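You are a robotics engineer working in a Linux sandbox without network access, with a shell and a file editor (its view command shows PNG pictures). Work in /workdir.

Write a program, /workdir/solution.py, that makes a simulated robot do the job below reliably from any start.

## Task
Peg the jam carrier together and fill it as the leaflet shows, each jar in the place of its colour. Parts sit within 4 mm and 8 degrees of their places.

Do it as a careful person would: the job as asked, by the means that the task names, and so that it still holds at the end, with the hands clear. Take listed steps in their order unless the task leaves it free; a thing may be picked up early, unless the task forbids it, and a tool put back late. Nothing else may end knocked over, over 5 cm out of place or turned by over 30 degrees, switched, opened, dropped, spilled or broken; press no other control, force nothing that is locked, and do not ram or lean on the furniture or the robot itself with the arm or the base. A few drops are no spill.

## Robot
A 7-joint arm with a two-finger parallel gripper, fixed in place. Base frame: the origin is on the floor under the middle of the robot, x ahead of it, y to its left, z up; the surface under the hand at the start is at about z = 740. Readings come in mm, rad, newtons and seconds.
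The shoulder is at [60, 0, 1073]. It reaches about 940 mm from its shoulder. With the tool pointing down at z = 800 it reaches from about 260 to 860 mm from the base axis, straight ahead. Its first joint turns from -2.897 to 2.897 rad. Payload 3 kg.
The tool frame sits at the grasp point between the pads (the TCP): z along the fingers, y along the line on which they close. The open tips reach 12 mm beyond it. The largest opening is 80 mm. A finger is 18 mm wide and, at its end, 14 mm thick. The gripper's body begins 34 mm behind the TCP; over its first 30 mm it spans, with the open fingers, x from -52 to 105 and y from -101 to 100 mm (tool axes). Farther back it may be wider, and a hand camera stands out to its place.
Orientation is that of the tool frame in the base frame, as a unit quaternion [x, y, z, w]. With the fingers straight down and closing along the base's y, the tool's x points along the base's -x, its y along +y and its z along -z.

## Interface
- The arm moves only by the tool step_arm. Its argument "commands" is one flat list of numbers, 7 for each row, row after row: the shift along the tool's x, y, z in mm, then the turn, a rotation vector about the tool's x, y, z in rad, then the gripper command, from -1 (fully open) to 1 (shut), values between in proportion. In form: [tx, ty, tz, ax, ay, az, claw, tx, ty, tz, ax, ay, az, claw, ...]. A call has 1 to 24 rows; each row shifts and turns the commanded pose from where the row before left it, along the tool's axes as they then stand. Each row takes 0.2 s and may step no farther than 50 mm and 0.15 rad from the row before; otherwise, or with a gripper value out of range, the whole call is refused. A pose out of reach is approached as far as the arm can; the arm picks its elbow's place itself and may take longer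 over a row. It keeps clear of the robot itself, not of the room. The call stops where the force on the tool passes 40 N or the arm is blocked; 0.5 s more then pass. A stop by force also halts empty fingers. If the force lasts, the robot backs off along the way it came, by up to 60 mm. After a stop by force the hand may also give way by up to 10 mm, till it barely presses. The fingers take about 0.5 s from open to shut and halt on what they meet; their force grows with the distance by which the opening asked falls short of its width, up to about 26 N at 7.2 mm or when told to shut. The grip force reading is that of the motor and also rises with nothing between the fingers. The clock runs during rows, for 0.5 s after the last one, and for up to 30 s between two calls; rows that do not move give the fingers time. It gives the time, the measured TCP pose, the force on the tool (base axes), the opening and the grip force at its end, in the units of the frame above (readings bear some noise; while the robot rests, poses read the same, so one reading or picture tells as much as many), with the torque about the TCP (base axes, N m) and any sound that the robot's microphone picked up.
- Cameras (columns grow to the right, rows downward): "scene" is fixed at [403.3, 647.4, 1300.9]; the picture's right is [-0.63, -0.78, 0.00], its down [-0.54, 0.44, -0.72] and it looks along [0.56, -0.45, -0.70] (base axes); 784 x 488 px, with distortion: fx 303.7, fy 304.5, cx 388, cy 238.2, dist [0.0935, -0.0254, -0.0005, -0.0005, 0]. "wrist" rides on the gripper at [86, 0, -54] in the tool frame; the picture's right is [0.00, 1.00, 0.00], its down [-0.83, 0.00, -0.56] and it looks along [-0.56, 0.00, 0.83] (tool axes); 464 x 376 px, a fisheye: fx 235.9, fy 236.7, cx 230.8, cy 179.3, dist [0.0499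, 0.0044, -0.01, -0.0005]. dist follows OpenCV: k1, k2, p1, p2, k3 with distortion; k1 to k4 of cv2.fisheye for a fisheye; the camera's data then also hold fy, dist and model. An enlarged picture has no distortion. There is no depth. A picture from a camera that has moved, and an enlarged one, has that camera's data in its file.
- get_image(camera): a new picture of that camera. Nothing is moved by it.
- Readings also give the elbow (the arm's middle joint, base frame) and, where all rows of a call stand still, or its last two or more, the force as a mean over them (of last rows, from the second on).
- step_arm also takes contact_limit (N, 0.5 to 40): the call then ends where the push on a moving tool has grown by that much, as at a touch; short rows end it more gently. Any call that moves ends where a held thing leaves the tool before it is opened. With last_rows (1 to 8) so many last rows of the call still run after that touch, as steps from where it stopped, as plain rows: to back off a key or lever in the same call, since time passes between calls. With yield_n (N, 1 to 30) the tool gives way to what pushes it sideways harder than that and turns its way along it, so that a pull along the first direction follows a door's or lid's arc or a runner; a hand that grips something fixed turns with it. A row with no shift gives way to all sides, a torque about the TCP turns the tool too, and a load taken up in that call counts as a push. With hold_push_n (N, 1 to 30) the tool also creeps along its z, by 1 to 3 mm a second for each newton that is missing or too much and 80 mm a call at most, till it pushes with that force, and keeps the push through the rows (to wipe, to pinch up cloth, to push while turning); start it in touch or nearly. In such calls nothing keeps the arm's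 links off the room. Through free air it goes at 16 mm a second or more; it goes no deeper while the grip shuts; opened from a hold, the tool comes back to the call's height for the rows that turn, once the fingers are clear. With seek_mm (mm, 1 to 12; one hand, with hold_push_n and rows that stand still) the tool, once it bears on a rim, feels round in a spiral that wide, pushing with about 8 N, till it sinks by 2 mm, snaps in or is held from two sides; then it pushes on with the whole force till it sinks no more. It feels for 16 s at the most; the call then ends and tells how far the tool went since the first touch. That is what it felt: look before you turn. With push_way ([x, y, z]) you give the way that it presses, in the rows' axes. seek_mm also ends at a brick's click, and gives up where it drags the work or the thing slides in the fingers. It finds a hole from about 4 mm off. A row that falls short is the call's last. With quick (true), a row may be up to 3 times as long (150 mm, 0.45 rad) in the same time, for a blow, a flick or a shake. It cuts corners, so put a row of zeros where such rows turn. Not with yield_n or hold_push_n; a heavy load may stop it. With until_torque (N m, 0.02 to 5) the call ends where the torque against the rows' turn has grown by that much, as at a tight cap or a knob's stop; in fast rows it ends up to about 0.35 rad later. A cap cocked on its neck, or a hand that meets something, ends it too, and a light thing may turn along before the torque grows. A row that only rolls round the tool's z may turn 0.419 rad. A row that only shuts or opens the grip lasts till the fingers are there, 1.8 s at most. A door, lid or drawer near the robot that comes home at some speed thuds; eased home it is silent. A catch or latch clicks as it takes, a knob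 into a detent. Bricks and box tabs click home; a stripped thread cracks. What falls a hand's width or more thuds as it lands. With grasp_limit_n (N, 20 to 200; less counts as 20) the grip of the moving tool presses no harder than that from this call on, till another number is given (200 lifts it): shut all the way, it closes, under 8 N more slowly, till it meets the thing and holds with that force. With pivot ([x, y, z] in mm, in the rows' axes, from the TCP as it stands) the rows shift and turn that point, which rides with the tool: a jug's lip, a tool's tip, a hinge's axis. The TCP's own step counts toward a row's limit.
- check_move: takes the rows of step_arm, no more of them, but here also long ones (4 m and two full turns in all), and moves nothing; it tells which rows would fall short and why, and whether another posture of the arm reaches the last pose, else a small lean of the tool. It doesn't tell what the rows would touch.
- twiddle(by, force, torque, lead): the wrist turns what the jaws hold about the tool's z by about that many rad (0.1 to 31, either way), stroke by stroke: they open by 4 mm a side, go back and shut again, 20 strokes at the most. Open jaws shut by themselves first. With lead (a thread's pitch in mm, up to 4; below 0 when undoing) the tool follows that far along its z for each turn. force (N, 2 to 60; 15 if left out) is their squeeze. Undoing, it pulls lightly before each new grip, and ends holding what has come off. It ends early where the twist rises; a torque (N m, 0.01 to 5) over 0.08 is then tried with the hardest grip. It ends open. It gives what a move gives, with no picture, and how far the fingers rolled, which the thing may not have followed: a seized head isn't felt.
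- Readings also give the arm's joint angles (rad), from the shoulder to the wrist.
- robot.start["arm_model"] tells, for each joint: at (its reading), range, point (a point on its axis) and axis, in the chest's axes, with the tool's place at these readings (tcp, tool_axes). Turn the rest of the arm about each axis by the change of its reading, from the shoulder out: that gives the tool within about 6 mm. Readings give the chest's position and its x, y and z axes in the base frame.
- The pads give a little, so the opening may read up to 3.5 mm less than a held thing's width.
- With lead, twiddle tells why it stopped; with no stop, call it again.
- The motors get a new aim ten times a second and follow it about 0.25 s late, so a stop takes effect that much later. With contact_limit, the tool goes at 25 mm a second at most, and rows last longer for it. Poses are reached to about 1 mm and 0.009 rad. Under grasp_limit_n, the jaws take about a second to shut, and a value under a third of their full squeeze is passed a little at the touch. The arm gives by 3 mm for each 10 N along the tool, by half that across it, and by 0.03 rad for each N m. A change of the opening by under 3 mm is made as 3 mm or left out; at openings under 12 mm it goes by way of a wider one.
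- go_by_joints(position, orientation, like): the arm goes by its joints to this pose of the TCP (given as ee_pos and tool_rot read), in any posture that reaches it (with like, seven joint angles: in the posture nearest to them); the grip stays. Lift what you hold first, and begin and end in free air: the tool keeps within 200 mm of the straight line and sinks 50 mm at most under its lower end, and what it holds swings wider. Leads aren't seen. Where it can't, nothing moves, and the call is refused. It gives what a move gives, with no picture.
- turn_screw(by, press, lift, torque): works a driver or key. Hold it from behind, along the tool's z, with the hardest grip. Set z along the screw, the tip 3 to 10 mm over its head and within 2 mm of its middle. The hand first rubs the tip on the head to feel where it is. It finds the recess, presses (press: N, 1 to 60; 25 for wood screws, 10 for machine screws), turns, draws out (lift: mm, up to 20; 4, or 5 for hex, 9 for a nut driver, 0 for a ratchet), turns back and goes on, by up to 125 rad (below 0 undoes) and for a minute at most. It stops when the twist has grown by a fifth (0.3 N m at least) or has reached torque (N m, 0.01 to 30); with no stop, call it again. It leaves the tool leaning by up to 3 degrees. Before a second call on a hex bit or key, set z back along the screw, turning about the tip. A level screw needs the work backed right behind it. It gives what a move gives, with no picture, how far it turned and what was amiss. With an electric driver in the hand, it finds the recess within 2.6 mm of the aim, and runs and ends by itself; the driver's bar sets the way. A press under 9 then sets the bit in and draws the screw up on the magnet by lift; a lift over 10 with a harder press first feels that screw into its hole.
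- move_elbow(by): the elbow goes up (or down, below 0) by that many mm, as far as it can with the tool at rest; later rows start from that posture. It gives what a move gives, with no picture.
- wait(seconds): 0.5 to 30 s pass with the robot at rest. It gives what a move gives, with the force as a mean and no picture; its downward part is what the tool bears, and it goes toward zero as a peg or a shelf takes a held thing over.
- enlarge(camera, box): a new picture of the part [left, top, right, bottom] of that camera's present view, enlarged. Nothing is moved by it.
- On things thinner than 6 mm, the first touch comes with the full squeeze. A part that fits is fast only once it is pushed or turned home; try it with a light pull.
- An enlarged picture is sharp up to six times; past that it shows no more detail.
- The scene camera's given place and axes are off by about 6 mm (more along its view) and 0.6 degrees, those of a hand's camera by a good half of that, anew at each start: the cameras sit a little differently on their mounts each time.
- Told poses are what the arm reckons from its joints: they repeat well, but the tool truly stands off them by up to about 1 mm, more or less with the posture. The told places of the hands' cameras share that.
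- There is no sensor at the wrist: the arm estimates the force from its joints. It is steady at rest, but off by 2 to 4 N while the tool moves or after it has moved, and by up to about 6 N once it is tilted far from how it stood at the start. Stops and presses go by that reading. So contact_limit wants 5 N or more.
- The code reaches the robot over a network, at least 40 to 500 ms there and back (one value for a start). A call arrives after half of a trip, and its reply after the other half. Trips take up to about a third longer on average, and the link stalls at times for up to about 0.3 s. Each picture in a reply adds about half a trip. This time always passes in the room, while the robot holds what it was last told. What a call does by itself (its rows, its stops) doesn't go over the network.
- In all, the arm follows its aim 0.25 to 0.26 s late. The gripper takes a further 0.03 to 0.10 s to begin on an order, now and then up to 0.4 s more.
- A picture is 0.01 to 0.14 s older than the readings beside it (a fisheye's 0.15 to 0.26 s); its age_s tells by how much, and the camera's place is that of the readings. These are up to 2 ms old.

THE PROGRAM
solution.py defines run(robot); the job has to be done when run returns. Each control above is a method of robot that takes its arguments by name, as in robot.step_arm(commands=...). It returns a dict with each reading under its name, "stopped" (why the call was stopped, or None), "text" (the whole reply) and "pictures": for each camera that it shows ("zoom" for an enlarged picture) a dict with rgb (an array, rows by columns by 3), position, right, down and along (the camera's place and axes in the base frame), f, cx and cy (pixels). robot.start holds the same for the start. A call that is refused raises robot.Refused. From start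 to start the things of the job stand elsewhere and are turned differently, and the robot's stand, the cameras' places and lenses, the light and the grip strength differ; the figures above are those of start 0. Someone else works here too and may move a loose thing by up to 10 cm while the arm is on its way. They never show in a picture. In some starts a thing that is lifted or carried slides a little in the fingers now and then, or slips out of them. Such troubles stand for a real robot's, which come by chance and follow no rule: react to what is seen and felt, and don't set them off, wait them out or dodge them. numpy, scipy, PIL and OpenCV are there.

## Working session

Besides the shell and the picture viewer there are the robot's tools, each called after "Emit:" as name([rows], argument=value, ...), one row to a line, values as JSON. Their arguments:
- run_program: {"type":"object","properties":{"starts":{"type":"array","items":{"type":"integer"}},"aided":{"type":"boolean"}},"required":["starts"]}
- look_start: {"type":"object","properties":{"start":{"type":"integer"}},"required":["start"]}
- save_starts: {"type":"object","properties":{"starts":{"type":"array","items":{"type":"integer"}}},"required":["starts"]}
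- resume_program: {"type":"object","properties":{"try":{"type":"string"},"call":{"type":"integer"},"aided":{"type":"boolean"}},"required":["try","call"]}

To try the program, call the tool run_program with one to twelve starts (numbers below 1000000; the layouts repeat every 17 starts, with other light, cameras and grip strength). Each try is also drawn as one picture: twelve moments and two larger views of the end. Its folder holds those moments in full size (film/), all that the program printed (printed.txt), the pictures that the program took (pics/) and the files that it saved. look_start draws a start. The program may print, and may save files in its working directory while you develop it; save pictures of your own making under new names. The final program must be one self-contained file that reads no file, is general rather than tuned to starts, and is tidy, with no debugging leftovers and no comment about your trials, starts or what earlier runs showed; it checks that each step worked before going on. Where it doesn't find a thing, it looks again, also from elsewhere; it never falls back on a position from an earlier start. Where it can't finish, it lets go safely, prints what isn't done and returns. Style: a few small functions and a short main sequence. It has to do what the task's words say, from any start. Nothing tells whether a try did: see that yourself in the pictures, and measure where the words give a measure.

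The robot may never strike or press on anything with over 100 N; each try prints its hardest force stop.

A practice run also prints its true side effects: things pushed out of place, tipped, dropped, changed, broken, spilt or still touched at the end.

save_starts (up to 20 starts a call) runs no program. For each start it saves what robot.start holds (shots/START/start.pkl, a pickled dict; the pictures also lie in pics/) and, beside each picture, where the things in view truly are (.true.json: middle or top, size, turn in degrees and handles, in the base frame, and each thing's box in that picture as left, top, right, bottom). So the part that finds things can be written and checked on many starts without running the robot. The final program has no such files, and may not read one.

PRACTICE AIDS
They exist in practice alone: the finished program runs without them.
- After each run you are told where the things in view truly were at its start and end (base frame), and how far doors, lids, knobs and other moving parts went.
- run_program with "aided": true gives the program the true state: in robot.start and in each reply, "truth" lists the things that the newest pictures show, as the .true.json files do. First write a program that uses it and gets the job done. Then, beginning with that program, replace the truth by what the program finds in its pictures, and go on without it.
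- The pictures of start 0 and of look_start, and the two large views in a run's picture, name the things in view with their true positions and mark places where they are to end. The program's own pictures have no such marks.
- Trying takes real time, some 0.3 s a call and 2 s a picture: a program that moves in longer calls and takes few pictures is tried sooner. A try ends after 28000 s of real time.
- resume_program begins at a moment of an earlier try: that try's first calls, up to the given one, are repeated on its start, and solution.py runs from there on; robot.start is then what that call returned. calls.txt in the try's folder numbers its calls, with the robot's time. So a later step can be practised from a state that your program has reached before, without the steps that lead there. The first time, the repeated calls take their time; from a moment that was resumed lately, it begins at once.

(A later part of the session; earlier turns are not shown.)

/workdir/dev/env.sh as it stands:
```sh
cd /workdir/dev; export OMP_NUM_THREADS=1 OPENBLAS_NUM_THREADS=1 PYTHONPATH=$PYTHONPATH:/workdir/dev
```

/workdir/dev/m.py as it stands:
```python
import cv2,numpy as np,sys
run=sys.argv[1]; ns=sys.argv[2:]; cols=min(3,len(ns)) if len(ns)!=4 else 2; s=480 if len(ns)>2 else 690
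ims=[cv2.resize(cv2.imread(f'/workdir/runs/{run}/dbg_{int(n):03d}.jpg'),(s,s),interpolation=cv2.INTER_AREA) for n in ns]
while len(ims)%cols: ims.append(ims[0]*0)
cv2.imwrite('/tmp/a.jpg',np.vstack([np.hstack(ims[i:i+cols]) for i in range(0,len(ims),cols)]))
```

Emit:
run_program(starts=[1,2,4,5,6,8,9,11], aided=true)

```text
start 1: the program ran to its end; ended at 640 s after 404 calls; force stops 0; side effects: none; picture: runs/024_start1/film.png
truly, at the start (base frame, mm): carrier trough middle [699.0, 295.0, 770.0], turned -39.0 degrees; end board middle [268.0, 467.0, 826.0], turned -41.0 degrees; short divider middle [333.0, 411.0, 763.0], turned -41.0 degrees; end board middle [300.0, 440.0, 826.0], turned -41.0 degrees; short divider middle [363.0, 385.0, 763.0], turned -41.0 degrees; long divider middle [393.0, 358.0, 763.0], turned 49.0 degrees; handle bar middle [548.0, 91.0, 746.0], turned -49.0 degrees; peg middle [511.0, 629.0, 766.0], turned -112.0 degrees; peg middle [550.0, 594.0, 766.0], turned -52.0 degrees; peg middle [480.0, 366.0, 766.0], turned -172.0 degrees; peg middle [248.0, 545.0, 766.0], turned 138.0 degrees; peg middle [596.0, 491.0, 766.0], turned 111.0 degrees; peg middle [523.0, 461.0, 766.0], turned -115.0 degrees; strawberry jam jar middle [929.0, -156.0, 773.0], turned -34.0 degrees; strawberry jam jar middle [807.0, -119.0, 773.0], turned -96.0 degrees; peach jam jar middle [665.0, 85.0, 773.0], turned -66.0 degrees
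truly, at the end (base frame, mm): carrier trough middle [617.0, 300.0, 770.0], turned -70.0 degrees; end board middle [580.0, 402.0, 821.0], turned -70.0 degrees; short divider middle [333.0, 411.0, 763.0], turned -41.0 degrees; end board middle [654.0, 198.0, 821.0], turned 111.0 degrees; short divider middle [363.0, 385.0, 763.0], turned -41.0 degrees; long divider middle [393.0, 358.0, 763.0], turned 49.0 degrees; handle bar middle [548.0, 91.0, 746.0], turned -49.0 degrees; peg middle [511.0, 629.0, 766.0], turned -112.0 degrees; peg middle [550.0, 594.0, 766.0], turned -52.0 degrees; peg middle [617.0, 170.0, 769.0], turned -70.0 degrees; peg middle [248.0, 545.0, 766.0], turned 138.0 degrees; peg middle [158.0, 408.0, 747.0], turned -48.0 degrees; strawberry jam jar middle [929.0, -156.0, 773.0], turned -34.0 degrees; strawberry jam jar middle [807.0, -119.0, 773.0], turned -96.0 degrees; peach jam jar middle [722.0, -51.0, 773.0], turned -82.0 degrees; peach jam jar middle [757.0, 45.0, 773.0], turned 130.0 degrees
0 the jar is not where it was; trying again
5 the arm stopped: stopped in row 5: the held thing left the tool; the commanded pose is now the measured one; trying again
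5 I find no way to shift the peg; trying again
5 I find no way to shift the peg; trying again
5 I find no way to shift the peg; trying again
5 I find no way to shift the peg; trying again
5 I find no way to shift the peg; trying again
5 I find no way to shift the peg; trying again
5 I find no way to shift the peg; trying again
5 I find no way to shift the peg; trying again
5 I find no way to shift the peg. Not done: peg, peg, short divider, short divider, long divider, red jar, red jar, purple jar, purple jar, orange jar, orange jar, handle, peg, peg.
5 END real 934 calls 404

start 2: the program ran to its end; ended at 1938 s after 1124 calls; force stops 0; side effects: none; picture: runs/024_start2/film.png
truly, at the start (base frame, mm): carrier trough middle [521.0, 442.0, 770.0], turned -143.0 degrees; end board middle [172.0, 635.0, 826.0], turned -43.0 degrees; short divider middle [234.0, 576.0, 763.0], turned -43.0 degrees; end board middle [202.0, 606.0, 826.0], turned -43.0 degrees; short divider middle [264.0, 549.0, 763.0], turned -43.0 degrees; long divider middle [293.0, 521.0, 763.0], turned 47.0 degrees; handle bar middle [440.0, 235.0, 746.0], turned -44.0 degrees; peg middle [527.0, 644.0, 766.0], turned 153.0 degrees; peg middle [329.0, 736.0, 747.0], turned -79.0 degrees; peg middle [283.0, 735.0, 766.0], turned 46.0 degrees; peg middle [94.0, 653.0, 766.0], turned -39.0 degrees; peg middle [233.0, 389.0, 766.0], turned -29.0 degrees; peg middle [367.0, 803.0, 766.0], turned -146.0 degrees; strawberry jam jar middle [833.0, 169.0, 773.0], turned 28.0 degrees; strawberry jam jar middle [619.0, 109.0, 773.0], turned 171.0 degrees; peach jam jar middle [839.0, 13.0, 773.0], turned 60.0 degrees
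truly, at the end (base frame, mm): carrier trough middle [482.0, 384.0, 770.0], turned -48.0 degrees; end board middle [409.0, 464.0, 821.0], turned -48.0 degrees; short divider middle [505.0, 359.0, 782.0], turned -48.0 degrees; end board middle [555.0, 304.0, 821.0], turned 132.0 degrees; short divider middle [458.0, 410.0, 782.0], turned 132.0 degrees; long divider middle [481.0, 384.0, 782.0], turned -48.0 degrees; handle bar middle [481.0, 385.0, 877.0], turned -47.0 degrees; peg middle [598.0, 323.0, 769.0], turned 132.0 degrees; peg middle [398.0, 475.0, 889.0], turned -48.0 degrees; peg middle [432.0, 505.0, 769.0], turned -48.0 degrees; peg middle [365.0, 444.0, 769.0], turned -48.0 degrees; peg middle [531.0, 263.0, 769.0], turned 132.0 degrees; peg middle [564.0, 295.0, 889.0], turned -48.0 degrees; strawberry jam jar middle [461.0, 458.0, 797.0], turned 6.0 degrees; strawberry jam jar middle [408.0, 412.0, 797.0], turned -157.0 degrees; peach jam jar middle [456.0, 362.0, 797.0], turned 143.0 degrees
3 the peg has slid in the fingers; trying again
3 the peg has slid in the fingers; trying again
3 the arm stopped: the held thing left the tool; the commanded pose is now the measured one; trying again
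18 The carrier is pegged together and filled.
18 END real 2795 calls 1124

start 4: the program ran to its end; ended at 1068 s after 578 calls; force stops 6, the hardest at 176 N; side effects: jc block was pushed out of place; picture: runs/024_start4/film.png
truly, at the start (base frame, mm): carrier trough middle [535.0, 260.0, 770.0], turned -41.0 degrees; end board middle [200.0, 523.0, 826.0], turned -48.0 degrees; short divider middle [257.0, 459.0, 763.0], turned -48.0 degrees; end board middle [228.0, 492.0, 826.0], turned -48.0 degrees; short divider middle [284.0, 429.0, 763.0], turned -48.0 degrees; long divider middle [311.0, 400.0, 763.0], turned 42.0 degrees; handle bar middle [412.0, 204.0, 746.0], turned -44.0 degrees; peg middle [343.0, 346.0, 766.0], turned -80.0 degrees; peg middle [352.0, 631.0, 766.0], turned -138.0 degrees; peg middle [136.0, 560.0, 766.0], turned -44.0 degrees; peg middle [356.0, 724.0, 766.0], turned 125.0 degrees; peg middle [684.0, 293.0, 766.0], turned 7.0 degrees; peg middle [398.0, 374.0, 766.0], turned -12.0 degrees; strawberry jam jar middle [938.0, 115.0, 773.0], turned -51.0 degrees; strawberry jam jar middle [636.0, 54.0, 773.0], turned -43.0 degrees; peach jam jar middle [705.0, -104.0, 773.0], turned -129.0 degrees
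truly, at the end (base frame, mm): carrier trough middle [557.0, 456.0, 770.0], turned -84.0 degrees; end board middle [547.0, 563.0, 821.0], turned -84.0 degrees; short divider middle [561.0, 421.0, 782.0], turned -84.0 degrees; end board middle [569.0, 347.0, 821.0], turned 96.0 degrees; short divider middle [553.0, 490.0, 782.0], turned 96.0 degrees; long divider middle [557.0, 455.0, 782.0], turned 97.0 degrees; handle bar middle [412.0, 204.0, 746.0], turned -44.0 degrees; peg middle [589.0, 583.0, 769.0], turned -84.0 degrees; peg middle [499.0, 573.0, 769.0], turned 96.0 degrees; peg middle [136.0, 560.0, 766.0], turned -44.0 degrees; peg middle [356.0, 724.0, 766.0], turned 125.0 degrees; peg middle [525.0, 329.0, 769.0], turned -84.0 degrees; peg middle [615.0, 338.0, 769.0], turned 96.0 degrees; strawberry jam jar middle [938.0, 115.0, 773.0], turned -51.0 degrees; strawberry jam jar middle [513.0, 520.0, 797.0], turned 160.0 degrees; peach jam jar middle [705.0, -104.0, 773.0], turned -129.0 degrees
1 the arm stopped: the held thing left the tool; the commanded pose is now the measured one; trying again
10 the jar has slipped out of the fingers; trying again
10 the arm stopped: stopped in row 3: the force on the tool passed its limit at 104 N (the readings are from after the stop); the commanded pose is now the measured one; trying again
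10 the arm stopped: stopped in row 4: the force on the tool passed its limit at 49 N (the readings are from after the stop); the commanded pose is now the measured one; trying again
10 the arm stopped: stopped in row 2: the force on the tool passed its limit at 52 N (the readings are from after the stop); the commanded pose is now the measured one; trying again
10 the arm stopped: stopped in row 3: the force on the tool passed its limit at 96 N (the readings are from after the stop); the commanded pose is now the measured one; trying again
10 the arm stopped: stopped in row 3: the force on the tool passed its limit at 176 N (the readings are from after the stop); the commanded pose is now the measured one; trying again
10 the arm stopped: it fell short; trying again
10 the arm stopped: it fell short; trying again
10 the arm stopped: stopped in row 3: the force on the tool passed its limit at 105 N (the readings are from after the stop); the commanded pose is now the measured one; trying again
10 the jar is not where it was. Not done: red jar, red jar, purple jar, purple jar, orange jar, orange jar, handle, peg, peg.
10 END real 1669 calls 578

start 5: the program ran to its end; ended at 2414 s after 1508 calls; force stops 0; side effects: none; picture: runs/024_start5/film.png
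truly, at the start (base frame, mm): carrier trough middle [527.0, 265.0, 770.0], turned -49.0 degrees; end board middle [238.0, 496.0, 826.0], turned -50.0 degrees; short divider middle [293.0, 430.0, 763.0], turned -50.0 degrees; end board middle [265.0, 463.0, 826.0], turned -50.0 degrees; short divider middle [319.0, 399.0, 763.0], turned -50.0 degrees; long divider middle [344.0, 368.0, 763.0], turned 40.0 degrees; handle bar middle [438.0, 179.0, 746.0], turned -48.0 degrees; peg middle [543.0, 415.0, 766.0], turned -24.0 degrees; peg middle [580.0, 481.0, 766.0], turned -78.0 degrees; peg middle [608.0, 457.0, 766.0], turned 34.0 degrees; peg middle [421.0, 691.0, 766.0], turned 40.0 degrees; peg middle [269.0, 627.0, 766.0], turned -161.0 degrees; peg middle [644.0, 319.0, 766.0], turned 127.0 degrees; strawberry jam jar middle [600.0, 33.0, 773.0], turned 77.0 degrees; strawberry jam jar middle [838.0, 129.0, 773.0], turned -88.0 degrees; peach jam jar middle [822.0, -7.0, 773.0], turned -53.0 degrees
truly, at the end (base frame, mm): carrier trough middle [559.0, 224.0, 770.0], turned -46.0 degrees; end board middle [483.0, 303.0, 821.0], turned -46.0 degrees; short divider middle [583.0, 199.0, 782.0], turned -46.0 degrees; end board middle [635.0, 145.0, 821.0], turned 134.0 degrees; short divider middle [535.0, 249.0, 782.0], turned -46.0 degrees; long divider middle [559.0, 224.0, 782.0], turned -46.0 degrees; handle bar middle [559.0, 224.0, 877.0], turned -46.0 degrees; peg middle [507.0, 344.0, 769.0], turned 134.0 degrees; peg middle [491.0, 383.0, 747.0], turned -116.0 degrees; peg middle [677.0, 166.0, 769.0], turned -46.0 degrees; peg middle [644.0, 135.0, 889.0], turned -46.0 degrees; peg middle [441.0, 281.0, 769.0], turned -46.0 degrees; strawberry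 jam jar middle [485.0, 251.0, 797.0], turned -12.0 degrees; strawberry jam jar middle [535.0, 301.0, 797.0], turned 156.0 degrees; peach jam jar middle [534.0, 200.0, 797.0], turned 126.0 degrees; peach jam jar middle [585.0, 247.0, 797.0], turned -100.0 degrees
12 the jar is not where it was; trying again
13 the jar has slid in the fingers; trying again
15 the jar has slipped out of the fingers; trying again
15 I cannot find the jar; trying again
15 I cannot find the jar; trying again
15 I cannot find the jar; trying again
18 the peg has slid in the fingers; trying again
18 the arm stopped: the held thing left the tool; the commanded pose is now the measured one; trying again
18 I find no way to shift the peg; trying again
18 I find no way to shift the peg; trying again
18 I find no way to shift the peg; trying again
18 I find no way to shift the peg; trying again
18 I find no way to shift the peg; trying again
18 I find no way to shift the peg; trying again
18 I find no way to shift the peg; trying again
18 I find no way to shift the peg. Not done: peg.
18 END real 3726 calls 1508

start 6: the program ran to its end; ended at 1200 s after 793 calls; force stops 0; side effects: none; picture: runs/024_start6/film.png
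truly, at the start (base frame, mm): carrier trough middle [541.0, 354.0, 770.0], turned -43.0 degrees; end board middle [165.0, 613.0, 826.0], turned -44.0 degrees; short divider middle [226.0, 553.0, 763.0], turned -44.0 degrees; end board middle [195.0, 584.0, 826.0], turned -44.0 degrees; short divider middle [255.0, 525.0, 763.0], turned -44.0 degrees; long divider middle [283.0, 497.0, 763.0], turned 46.0 degrees; handle bar middle [465.0, 242.0, 746.0], turned -47.0 degrees; peg middle [398.0, 494.0, 766.0], turned 118.0 degrees; peg middle [288.0, 721.0, 766.0], turned 146.0 degrees; peg middle [405.0, 536.0, 766.0], turned -117.0 degrees; peg middle [142.0, 724.0, 766.0], turned 158.0 degrees; peg middle [480.0, 585.0, 766.0], turned 176.0 degrees; peg middle [464.0, 750.0, 766.0], turned -152.0 degrees; strawberry jam jar middle [691.0, 135.0, 773.0], turned -158.0 degrees; strawberry jam jar middle [857.0, 265.0, 773.0], turned -43.0 degrees; peach jam jar middle [601.0, 70.0, 773.0], turned -49.0 degrees
truly, at the end (base frame, mm): carrier trough middle [543.0, 354.0, 770.0], turned -43.0 degrees; end board middle [463.0, 427.0, 821.0], turned -43.0 degrees; short divider middle [570.0, 330.0, 782.0], turned -43.0 degrees; end board middle [624.0, 281.0, 821.0], turned 137.0 degrees; short divider middle [518.0, 377.0, 782.0], turned 137.0 degrees; long divider middle [544.0, 353.0, 782.0], turned -43.0 degrees; handle bar middle [753.0, 109.0, 746.0], turned -171.0 degrees; peg middle [483.0, 470.0, 769.0], turned 137.0 degrees; peg middle [423.0, 404.0, 769.0], turned 137.0 degrees; peg middle [604.0, 237.0, 769.0], turned 137.0 degrees; peg middle [142.0, 724.0, 766.0], turned 158.0 degrees; peg middle [665.0, 304.0, 769.0], turned -43.0 degrees;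 peg middle [464.0, 750.0, 766.0], turned -152.0 degrees; strawberry jam jar middle [515.0, 427.0, 797.0], turned -156.0 degrees; strawberry jam jar middle [468.0, 375.0, 797.0], turned 10.0 degrees; peach jam jar middle [519.0, 328.0, 797.0], turned -2.0 degrees
16 there is no clear way; trying again
16 there is no clear way; trying again
16 there is no clear way; trying again
16 there is no clear way; trying again
16 the arm stopped: stopped in row 1: the held thing left the tool; the commanded pose is now the measured one; trying again
16 there is no clear way; trying again
16 there is no clear way; trying again
16 there is no clear way; trying again
16 there is no clear way; trying again
16 there is no clear way. Not done: handle, peg, peg.
16 END real 1845 calls 793

start 8: the program ran to its end; ended at 1393 s after 866 calls; force stops 1, the hardest at 40 N; side effects: none; picture: runs/024_start8/film.png
truly, at the start (base frame, mm): carrier trough middle [574.0, 272.0, 770.0], turned -142.0 degrees; end board middle [170.0, 534.0, 826.0], turned -43.0 degrees; short divider middle [233.0, 475.0, 763.0], turned -43.0 degrees; end board middle [201.0, 505.0, 826.0], turned -43.0 degrees; short divider middle [262.0, 448.0, 763.0], turned -43.0 degrees; long divider middle [291.0, 421.0, 763.0], turned 47.0 degrees; handle bar middle [397.0, 167.0, 746.0], turned 128.0 degrees; peg middle [594.0, 469.0, 766.0], turned 133.0 degrees; peg middle [425.0, 361.0, 766.0], turned -117.0 degrees; peg middle [499.0, 471.0, 766.0], turned -6.0 degrees; peg middle [131.0, 678.0, 766.0], turned 83.0 degrees; peg middle [465.0, 505.0, 766.0], turned -133.0 degrees; peg middle [421.0, 462.0, 766.0], turned 92.0 degrees; strawberry jam jar middle [596.0,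 73.0, 773.0], turned -50.0 degrees; strawberry jam jar middle [739.0, -84.0, 773.0], turned -7.0 degrees; peach jam jar middle [708.0, 23.0, 773.0], turned -116.0 degrees
truly, at the end (base frame, mm): carrier trough middle [490.0, 258.0, 770.0], turned -46.0 degrees; end board middle [415.0, 337.0, 821.0], turned -46.0 degrees; short divider middle [514.0, 232.0, 782.0], turned -46.0 degrees; end board middle [566.0, 179.0, 821.0], turned 134.0 degrees; short divider middle [466.0, 283.0, 782.0], turned 134.0 degrees; long divider middle [491.0, 258.0, 782.0], turned 134.0 degrees; handle bar middle [490.0, 258.0, 877.0], turned -46.0 degrees; peg middle [543.0, 138.0, 769.0], turned -46.0 degrees; peg middle [575.0, 169.0, 889.0], turned 134.0 degrees; peg middle [607.0, 200.0, 769.0], turned -46.0 degrees; peg middle [405.0, 347.0, 889.0], turned 134.0 degrees; peg middle [372.0, 315.0, 769.0], turned 134.0 degrees; strawberry jam jar middle [466.0, 332.0, 797.0], turned 150.0 degrees; strawberry jam jar middle [417.0, 284.0, 797.0], turned -47.0 degrees; peach jam jar middle [466.0, 234.0, 797.0], turned -44.0 degrees; peach jam jar middle [515.0, 283.0, 797.0], turned 46.0 degrees
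0 the peg has slid in the fingers; trying again
0 the arm stopped: stopped in row 4: the held thing left the tool; the commanded pose is now the measured one; trying again
0 the handle has slid in the fingers; trying again
0 the handle has slid in the fingers; trying again
18 The carrier is pegged together and filled.
18 END real 2255 calls 866

start 9: the program ran to its end; ended at 1282 s after 827 calls; force stops 0; side effects: none; picture: runs/024_start9/film.png
truly, at the start (base frame, mm): carrier trough middle [449.0, 281.0, 770.0], turned -45.0 degrees; end board middle [121.0, 542.0, 826.0], turned -52.0 degrees; short divider middle [174.0, 475.0, 763.0], turned -52.0 degrees; end board middle [147.0, 509.0, 826.0], turned -52.0 degrees; short divider middle [199.0, 443.0, 763.0], turned -52.0 degrees; long divider middle [223.0, 411.0, 763.0], turned 38.0 degrees; handle bar middle [392.0, 114.0, 746.0], turned -46.0 degrees; peg middle [516.0, 684.0, 766.0], turned 140.0 degrees; peg middle [536.0, 507.0, 766.0], turned 12.0 degrees; peg middle [508.0, 377.0, 766.0], turned -31.0 degrees; peg middle [457.0, 712.0, 766.0], turned -69.0 degrees; peg middle [467.0, 666.0, 766.0], turned -17.0 degrees; peg middle [550.0, 403.0, 766.0], turned 64.0 degrees; strawberry jam jar middle [818.0, -90.0, 773.0], turned 107.0 degrees; strawberry jam jar middle [593.0, 86.0, 773.0], turned -173.0 degrees; peach jam jar middle [841.0, 16.0, 773.0], turned 81.0 degrees
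truly, at the end (base frame, mm): carrier trough middle [442.0, 284.0, 770.0], turned -43.0 degrees; end board middle [363.0, 359.0, 821.0], turned -43.0 degrees; short divider middle [467.0, 260.0, 782.0], turned 137.0 degrees; end board middle [521.0, 209.0, 821.0], turned 137.0 degrees; short divider middle [416.0, 307.0, 782.0], turned 137.0 degrees; long divider middle [441.0, 284.0, 782.0], turned 136.0 degrees; handle bar middle [442.0, 284.0, 877.0], turned -43.0 degrees; peg middle [531.0, 201.0, 889.0], turned 136.0 degrees; peg middle [383.0, 401.0, 769.0], turned -43.0 degrees; peg middle [352.0, 368.0, 889.0], turned 137.0 degrees; peg middle [321.0, 335.0, 769.0], turned -43.0 degrees; peg middle [501.0, 167.0, 769.0], turned -43.0 degrees; strawberry jam jar middle [367.0, 306.0, 797.0], turned 29.0 degrees; strawberry jam jar middle [415.0, 356.0, 797.0], turned 153.0 degrees; peach jam jar middle [417.0, 259.0, 797.0], turned 109.0 degrees; peach jam jar middle [465.0, 310.0, 797.0], turned -111.0 degrees
17 the peg has slid in the fingers; trying again
18 The carrier is pegged together and filled.
18 END real 2005 calls 827

start 11: the program ran to its end; ended at 1332 s after 809 calls; force stops 0; side effects: none; picture: runs/024_start11/film.png
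truly, at the start (base frame, mm): carrier trough middle [469.0, 347.0, 770.0], turned -35.0 degrees; end board middle [176.0, 580.0, 826.0], turned -45.0 degrees; short divider middle [237.0, 519.0, 763.0], turned -45.0 degrees; end board middle [206.0, 550.0, 826.0], turned -45.0 degrees; short divider middle [265.0, 490.0, 763.0], turned -45.0 degrees; long divider middle [293.0, 462.0, 763.0], turned 45.0 degrees; handle bar middle [381.0, 238.0, 746.0], turned -42.0 degrees; peg middle [417.0, 708.0, 766.0], turned 143.0 degrees; peg middle [541.0, 500.0, 766.0], turned -42.0 degrees; peg middle [515.0, 622.0, 766.0], turned -138.0 degrees; peg middle [464.0, 790.0, 766.0], turned 37.0 degrees; peg middle [144.0, 679.0, 766.0], turned -165.0 degrees; peg middle [545.0, 570.0, 766.0], turned 31.0 degrees; strawberry jam jar middle [694.0, 254.0, 773.0], turned -107.0 degrees; strawberry jam jar middle [789.0, 141.0, 773.0], turned -19.0 degrees; peach jam jar middle [536.0, 107.0, 773.0], turned 102.0 degrees
truly, at the end (base frame, mm): carrier trough middle [466.0, 304.0, 770.0], turned -38.0 degrees; end board middle [381.0, 372.0, 821.0], turned -38.0 degrees; short divider middle [494.0, 283.0, 782.0], turned -38.0 degrees; end board middle [551.0, 237.0, 821.0], turned 142.0 degrees; short divider middle [439.0, 327.0, 782.0], turned 142.0 degrees; long divider middle [467.0, 305.0, 782.0], turned 142.0 degrees; handle bar middle [466.0, 305.0, 877.0], turned -38.0 degrees; peg middle [341.0, 345.0, 769.0], turned -38.0 degrees; peg middle [534.0, 193.0, 769.0], turned -38.0 degrees; peg middle [397.0, 416.0, 769.0], turned 142.0 degrees; peg middle [562.0, 228.0, 889.0], turned 142.0 degrees; peg middle [369.0, 381.0, 889.0], turned -39.0 degrees; peg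 middle [590.0, 263.0, 769.0], turned 142.0 degrees; strawberry jam jar middle [432.0, 375.0, 797.0], turned 39.0 degrees; strawberry jam jar middle [389.0, 320.0, 797.0], turned 47.0 degrees; peach jam jar middle [487.0, 332.0, 797.0], turned 132.0 degrees
8 the arm stopped: stopped in row 4: the held thing left the tool; the commanded pose is now the measured one; trying again
18 The carrier is pegged together and filled.
18 END real 2119 calls 809
```

```bash
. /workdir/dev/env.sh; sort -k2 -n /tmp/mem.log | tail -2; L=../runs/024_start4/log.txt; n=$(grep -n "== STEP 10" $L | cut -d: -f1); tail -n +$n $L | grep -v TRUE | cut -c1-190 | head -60
```

```text
03:33:26 2096 7.79
03:31:26 2230 4.48
== STEP 10 jar call 431 real 1176 clock 760
  look jar red [-0.1 -1.2 0.0 -0.0 -0.0 -0.0] 0.96 #95
PICK jar red grip 0 cost 1.2 at [634.9 54.5] call 435
  hover 0.97 [-0.2 -0.2 0.2] #96 
  width 53.8
  carrier 0.96 #97
!! the jar has slipped out of the fingers; trying again
REFIND jar
  likely [450.7 541.9 34.8]u-0.0 [751.8 420.2 32.9]u1.0 [405.7 591.4 27.1]u-0.0 [402.8 567.4 53.1]u-0.0 #98
  examine 0.20 [472.5 567.9 776.1 100.3 45.5 -96.2] #99 3 call 468
  examine 0.13 [742.3 430.1 744.6 7.5 9.3 -32.7] #100 3 call 477
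  examine 0.09 [424.8 616.9 767.1 96.4 46.7 -96.4] #101 2 call 484
  likely [506.4 517.0 56.2]u1.0 [603.9 454.8 27.1]u0.0 [520.8 512.8 32.9]u1.0 [504.9 513.4 53.1]u-0.0 #102
  examine 0.90 [504.9 516.5 763.3 -0.9 0.5 -32.0] #103 3 call 508
  found [504.9 516.5 763.3 -0.9 0.5 -32.0]
  look jar red [0.1 -0.1 -0.0 -0.0 -0.0 0.6] 0.91 #104
  look jar red [0.1 0.0 0.0 -0.0 -0.0 0.7] 0.93 #105
PICK jar red grip 0 cost 1.2 at [505.4 516.8] call 514
  stop: stopped in row 3: the force on the tool passed its limit at 104 N (the readings are from a [0.7 -2.9 -2.9] call 519
!! the arm stopped: stopped in row 3: the force on the tool passed its limit at 104 N (the readings are from after the stop); the commanded pose is now the measured one; trying again
  look jar red [2.0 -1.4 0.0 0.0 -0.0 -0.7] 0.84 #106
PICK jar red grip 0 cost 1.2 at [504.5 519.3] call 523
  stop: stopped in row 4: the force on the tool passed its limit at 49 N (the readings are from af [-0.9 -1.5 4.2] call 526
!! the arm stopped: stopped in row 4: the force on the tool passed its limit at 49 N (the readings are from after the stop); the commanded pose is now the measured one; trying again
  look jar red [0.2 -0.0 -0.0 0.0 -0.0 1.4] 0.89 #107
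PICK jar red grip 0 cost 1.2 at [504.6 519.1] call 529
  stop: stopped in row 2: the force on the tool passed its limit at 52 N (the readings are from af [1.9 -0.3 3.3] call 532
!! the arm stopped: stopped in row 2: the force on the tool passed its limit at 52 N (the readings are from after the stop); the commanded pose is now the measured one; trying again
  look jar red [5.9 3.5 0.1 -0.0 0.0 -2.0] 0.91 #108
PICK jar red grip 0 cost 1.2 at [511.4 518.0] call 535
  stop: stopped in row 3: the force on the tool passed its limit at 96 N (the readings are from af [0.3 1.1 2.0] call 540
!! the arm stopped: stopped in row 3: the force on the tool passed its limit at 96 N (the readings are from after the stop); the commanded pose is now the measured one; trying again
  look jar red [-0.2 -0.5 0.0 -0.0 0.0 2.8] 0.88 #109
PICK jar red grip 0 cost 1.2 at [511.9 518.3] call 543
  stop: stopped in row 3: the force on the tool passed its limit at 176 N (the readings are from a [0.8 -1.5 3.1] call 549
!! the arm stopped: stopped in row 3: the force on the tool passed its limit at 176 N (the readings are from after the stop); the commanded pose is now the measured one; trying again
  look jar red [0.9 -0.7 0.0 -0.0 0.1 6.9] 0.88 #110
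PICK jar red grip 0 cost 1.2 at [511.7 519.4] call 553
  stop: it fell short [-3.3 -1.9 31.3] call 558
!! the arm stopped: it fell short; trying again
  stop: it fell short [-0.4 -0.6 -0.3] call 559
!! the arm stopped: it fell short; trying again
  look jar red [0.2 0.0 0.0 -0.0 0.0 0.2] 0.89 #111
PICK jar red grip 0 cost 1.2 at [512.0 519.7] call 562
  stop: stopped in row 3: the force on the tool passed its limit at 105 N (the readings are from a [0.2 -1.4 3.5] call 568
!! the arm stopped: stopped in row 3: the force on the tool passed its limit at 105 N (the readings are from after the stop); the commanded pose is now the measured one; trying again
  look jar red [0.2 -0.3 0.0 -0.1 0.1 7.4] 0.88 #112
PICK jar red grip 0 cost 1.2 at [512.1 519.8] call 572
!! the jar is not where it was. Not done: red jar, red jar, purple jar, purple jar, orange jar, orange jar, handle, peg, peg.
!! END real 1669 calls 578
```

```bash
. /workdir/dev/env.sh; L=../runs/024_start4/log.txt; grep -E "^site|PICK|PUT|!!|found" $L | cut -c1-110 | head -24; grep TRUE $L | tail -1 | cut -c1-200; python3 m.py 024_start4 95 97 98 103 104 106;  sed -n 435,462p ../runs/024_start4/calls.txt | tr '\n' ';'
```

```text
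site [-39.8 44.9 0.0 -0.0 0.0 -28.4]
PICK trough  grip 3 cost 0.0 at [533.6 260.1] call 30
 PUT at [533.5 320.2]
PICK end board  grip 0 cost 0.0 at [226.5 491.9] call 55
!! the arm stopped: the held thing left the tool; the commanded pose is now the measured one; trying again
  found [240.7 484.9 756.0 0.0 -0.0 122.5]
PICK end board  grip 0 cost 0.0 at [240.8 485.1] call 91
PICK end board  grip 0 cost 0.0 at [198.8 523.1] call 138
PICK peg  grip 3 cost 3.0 at [683.4 294.5] call 171
PICK peg  grip 2 cost 2.6 at [396.9 375.3] call 209
PICK peg  grip 2 cost 2.6 at [343.0 346.8] call 249
PICK peg  grip 2 cost 3.0 at [350.1 631.3] call 286
PICK short divider  grip 0 cost 2.0 at [282.7 429.8] call 322
PICK short divider  grip 0 cost 2.0 at [256.6 459.3] call 354
PICK long divider  grip 0 cost 2.5 at [310.1 400.1] call 393
PICK jar red grip 0 cost 1.2 at [634.9 54.5] call 435
!! the jar has slipped out of the fingers; trying again
  found [504.9 516.5 763.3 -0.9 0.5 -32.0]
PICK jar red grip 0 cost 1.2 at [505.4 516.8] call 514
!! the arm stopped: stopped in row 3: the force on the tool passed its limit at 104 N (the readings are from a
PICK jar red grip 0 cost 1.2 at [504.5 519.3] call 523
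!! the arm stopped: stopped in row 4: the force on the tool passed its limit at 49 N (the readings are from af
PICK jar red grip 0 cost 1.2 at [504.6 519.1] call 529
!! the arm stopped: stopped in row 2: the force on the tool passed its limit at 52 N (the readings are from af
       TRUE car [0.8 0.7 0.1] t0 end[-107.6 -0.4 81.0] y0 t0 sho[35.1 0.0 42.0] y0 t0 end[109.8 0.6 81.0] y0 t0 sho[-34.8 0.9 42.0] y0 t0 lon[0.9 -0.3 42.0] y0 t0 peg[-122.2 44.3 29.0] y0 t0 peg[-121.
435 769.2 s enlarge;436 777.0 s step_arm;437 779.2 s go_by_joints;438 780.6 s wait;439 781.0 s enlarge;440 782.8 s step_arm;441 785.0 s step_arm;442 786.8 s step_arm;443 789.1 s step_arm;444 790.7 s step_arm;445 792.9 s step_arm;446 799.2 s go_by_joints;447 801.1 s step_arm;448 802.6 s wait;449 803.0 s enlarge;450 806.8 s step_arm;451 809.7 s go_by_joints;452 811.3 s wait;453 811.7 s enlarge;454 814.8 s go_by_joints;455 816.2 s wait;456 816.6 s enlarge;457 820.3 s go_by_joints;458 821.8 s wait;459 822.2 s enlarge;460 827.5 s go_by_joints;461 828.9 s wait;462 829.3 s enlarge;
```

View /tmp/a.jpg

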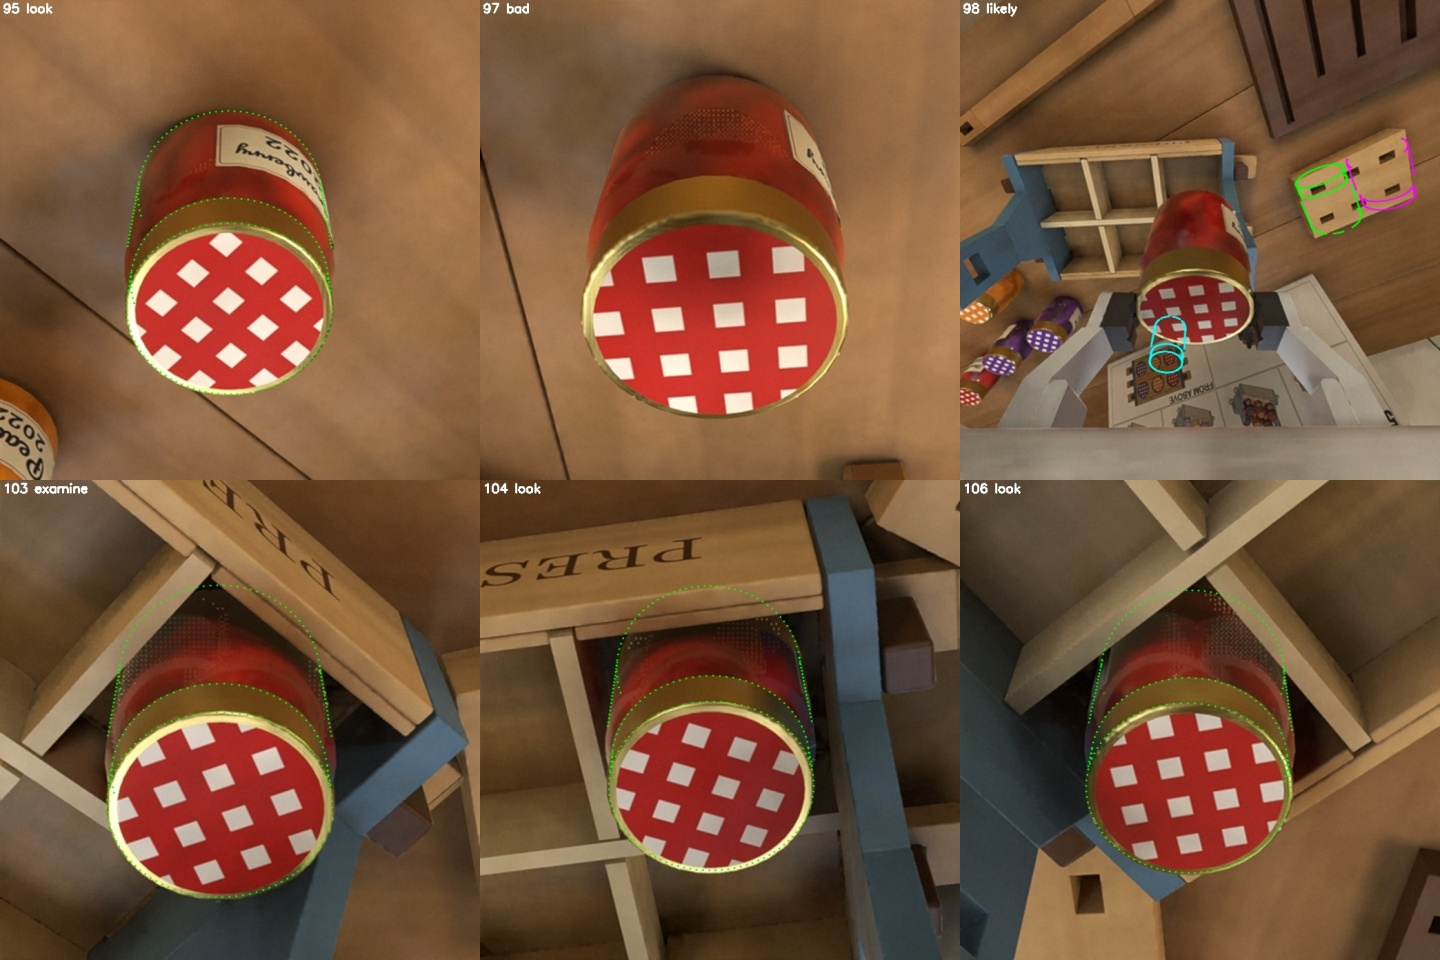

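```bash
cd /workdir; wc -l dev/p*.py; cat dev/env.sh; cat dev/build.sh
```

```text
04:00 launching run 024 (aided, base flow)
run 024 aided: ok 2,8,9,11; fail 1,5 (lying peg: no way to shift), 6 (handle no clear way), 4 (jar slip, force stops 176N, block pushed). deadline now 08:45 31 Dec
  358 dev/p1_geom.py
  207 dev/p2_view.py
  152 dev/p3_arm.py
  119 dev/p4_cell.py
   78 dev/p5_find.py
  114 dev/p6_plan.py
  302 dev/p7_look.py
  287 dev/p8_main.py
   13 dev/pv.py
 1630 total
cd /workdir/dev; export OMP_NUM_THREADS=1 OPENBLAS_NUM_THREADS=1 PYTHONPATH=$PYTHONPATH:/workdir/dev
cd /workdir/dev; cat p[1-8]_*.py > clean.py; cat clean.py dbg.py > core.py; cat core.py hooks.py $1 > ../solution.py
```

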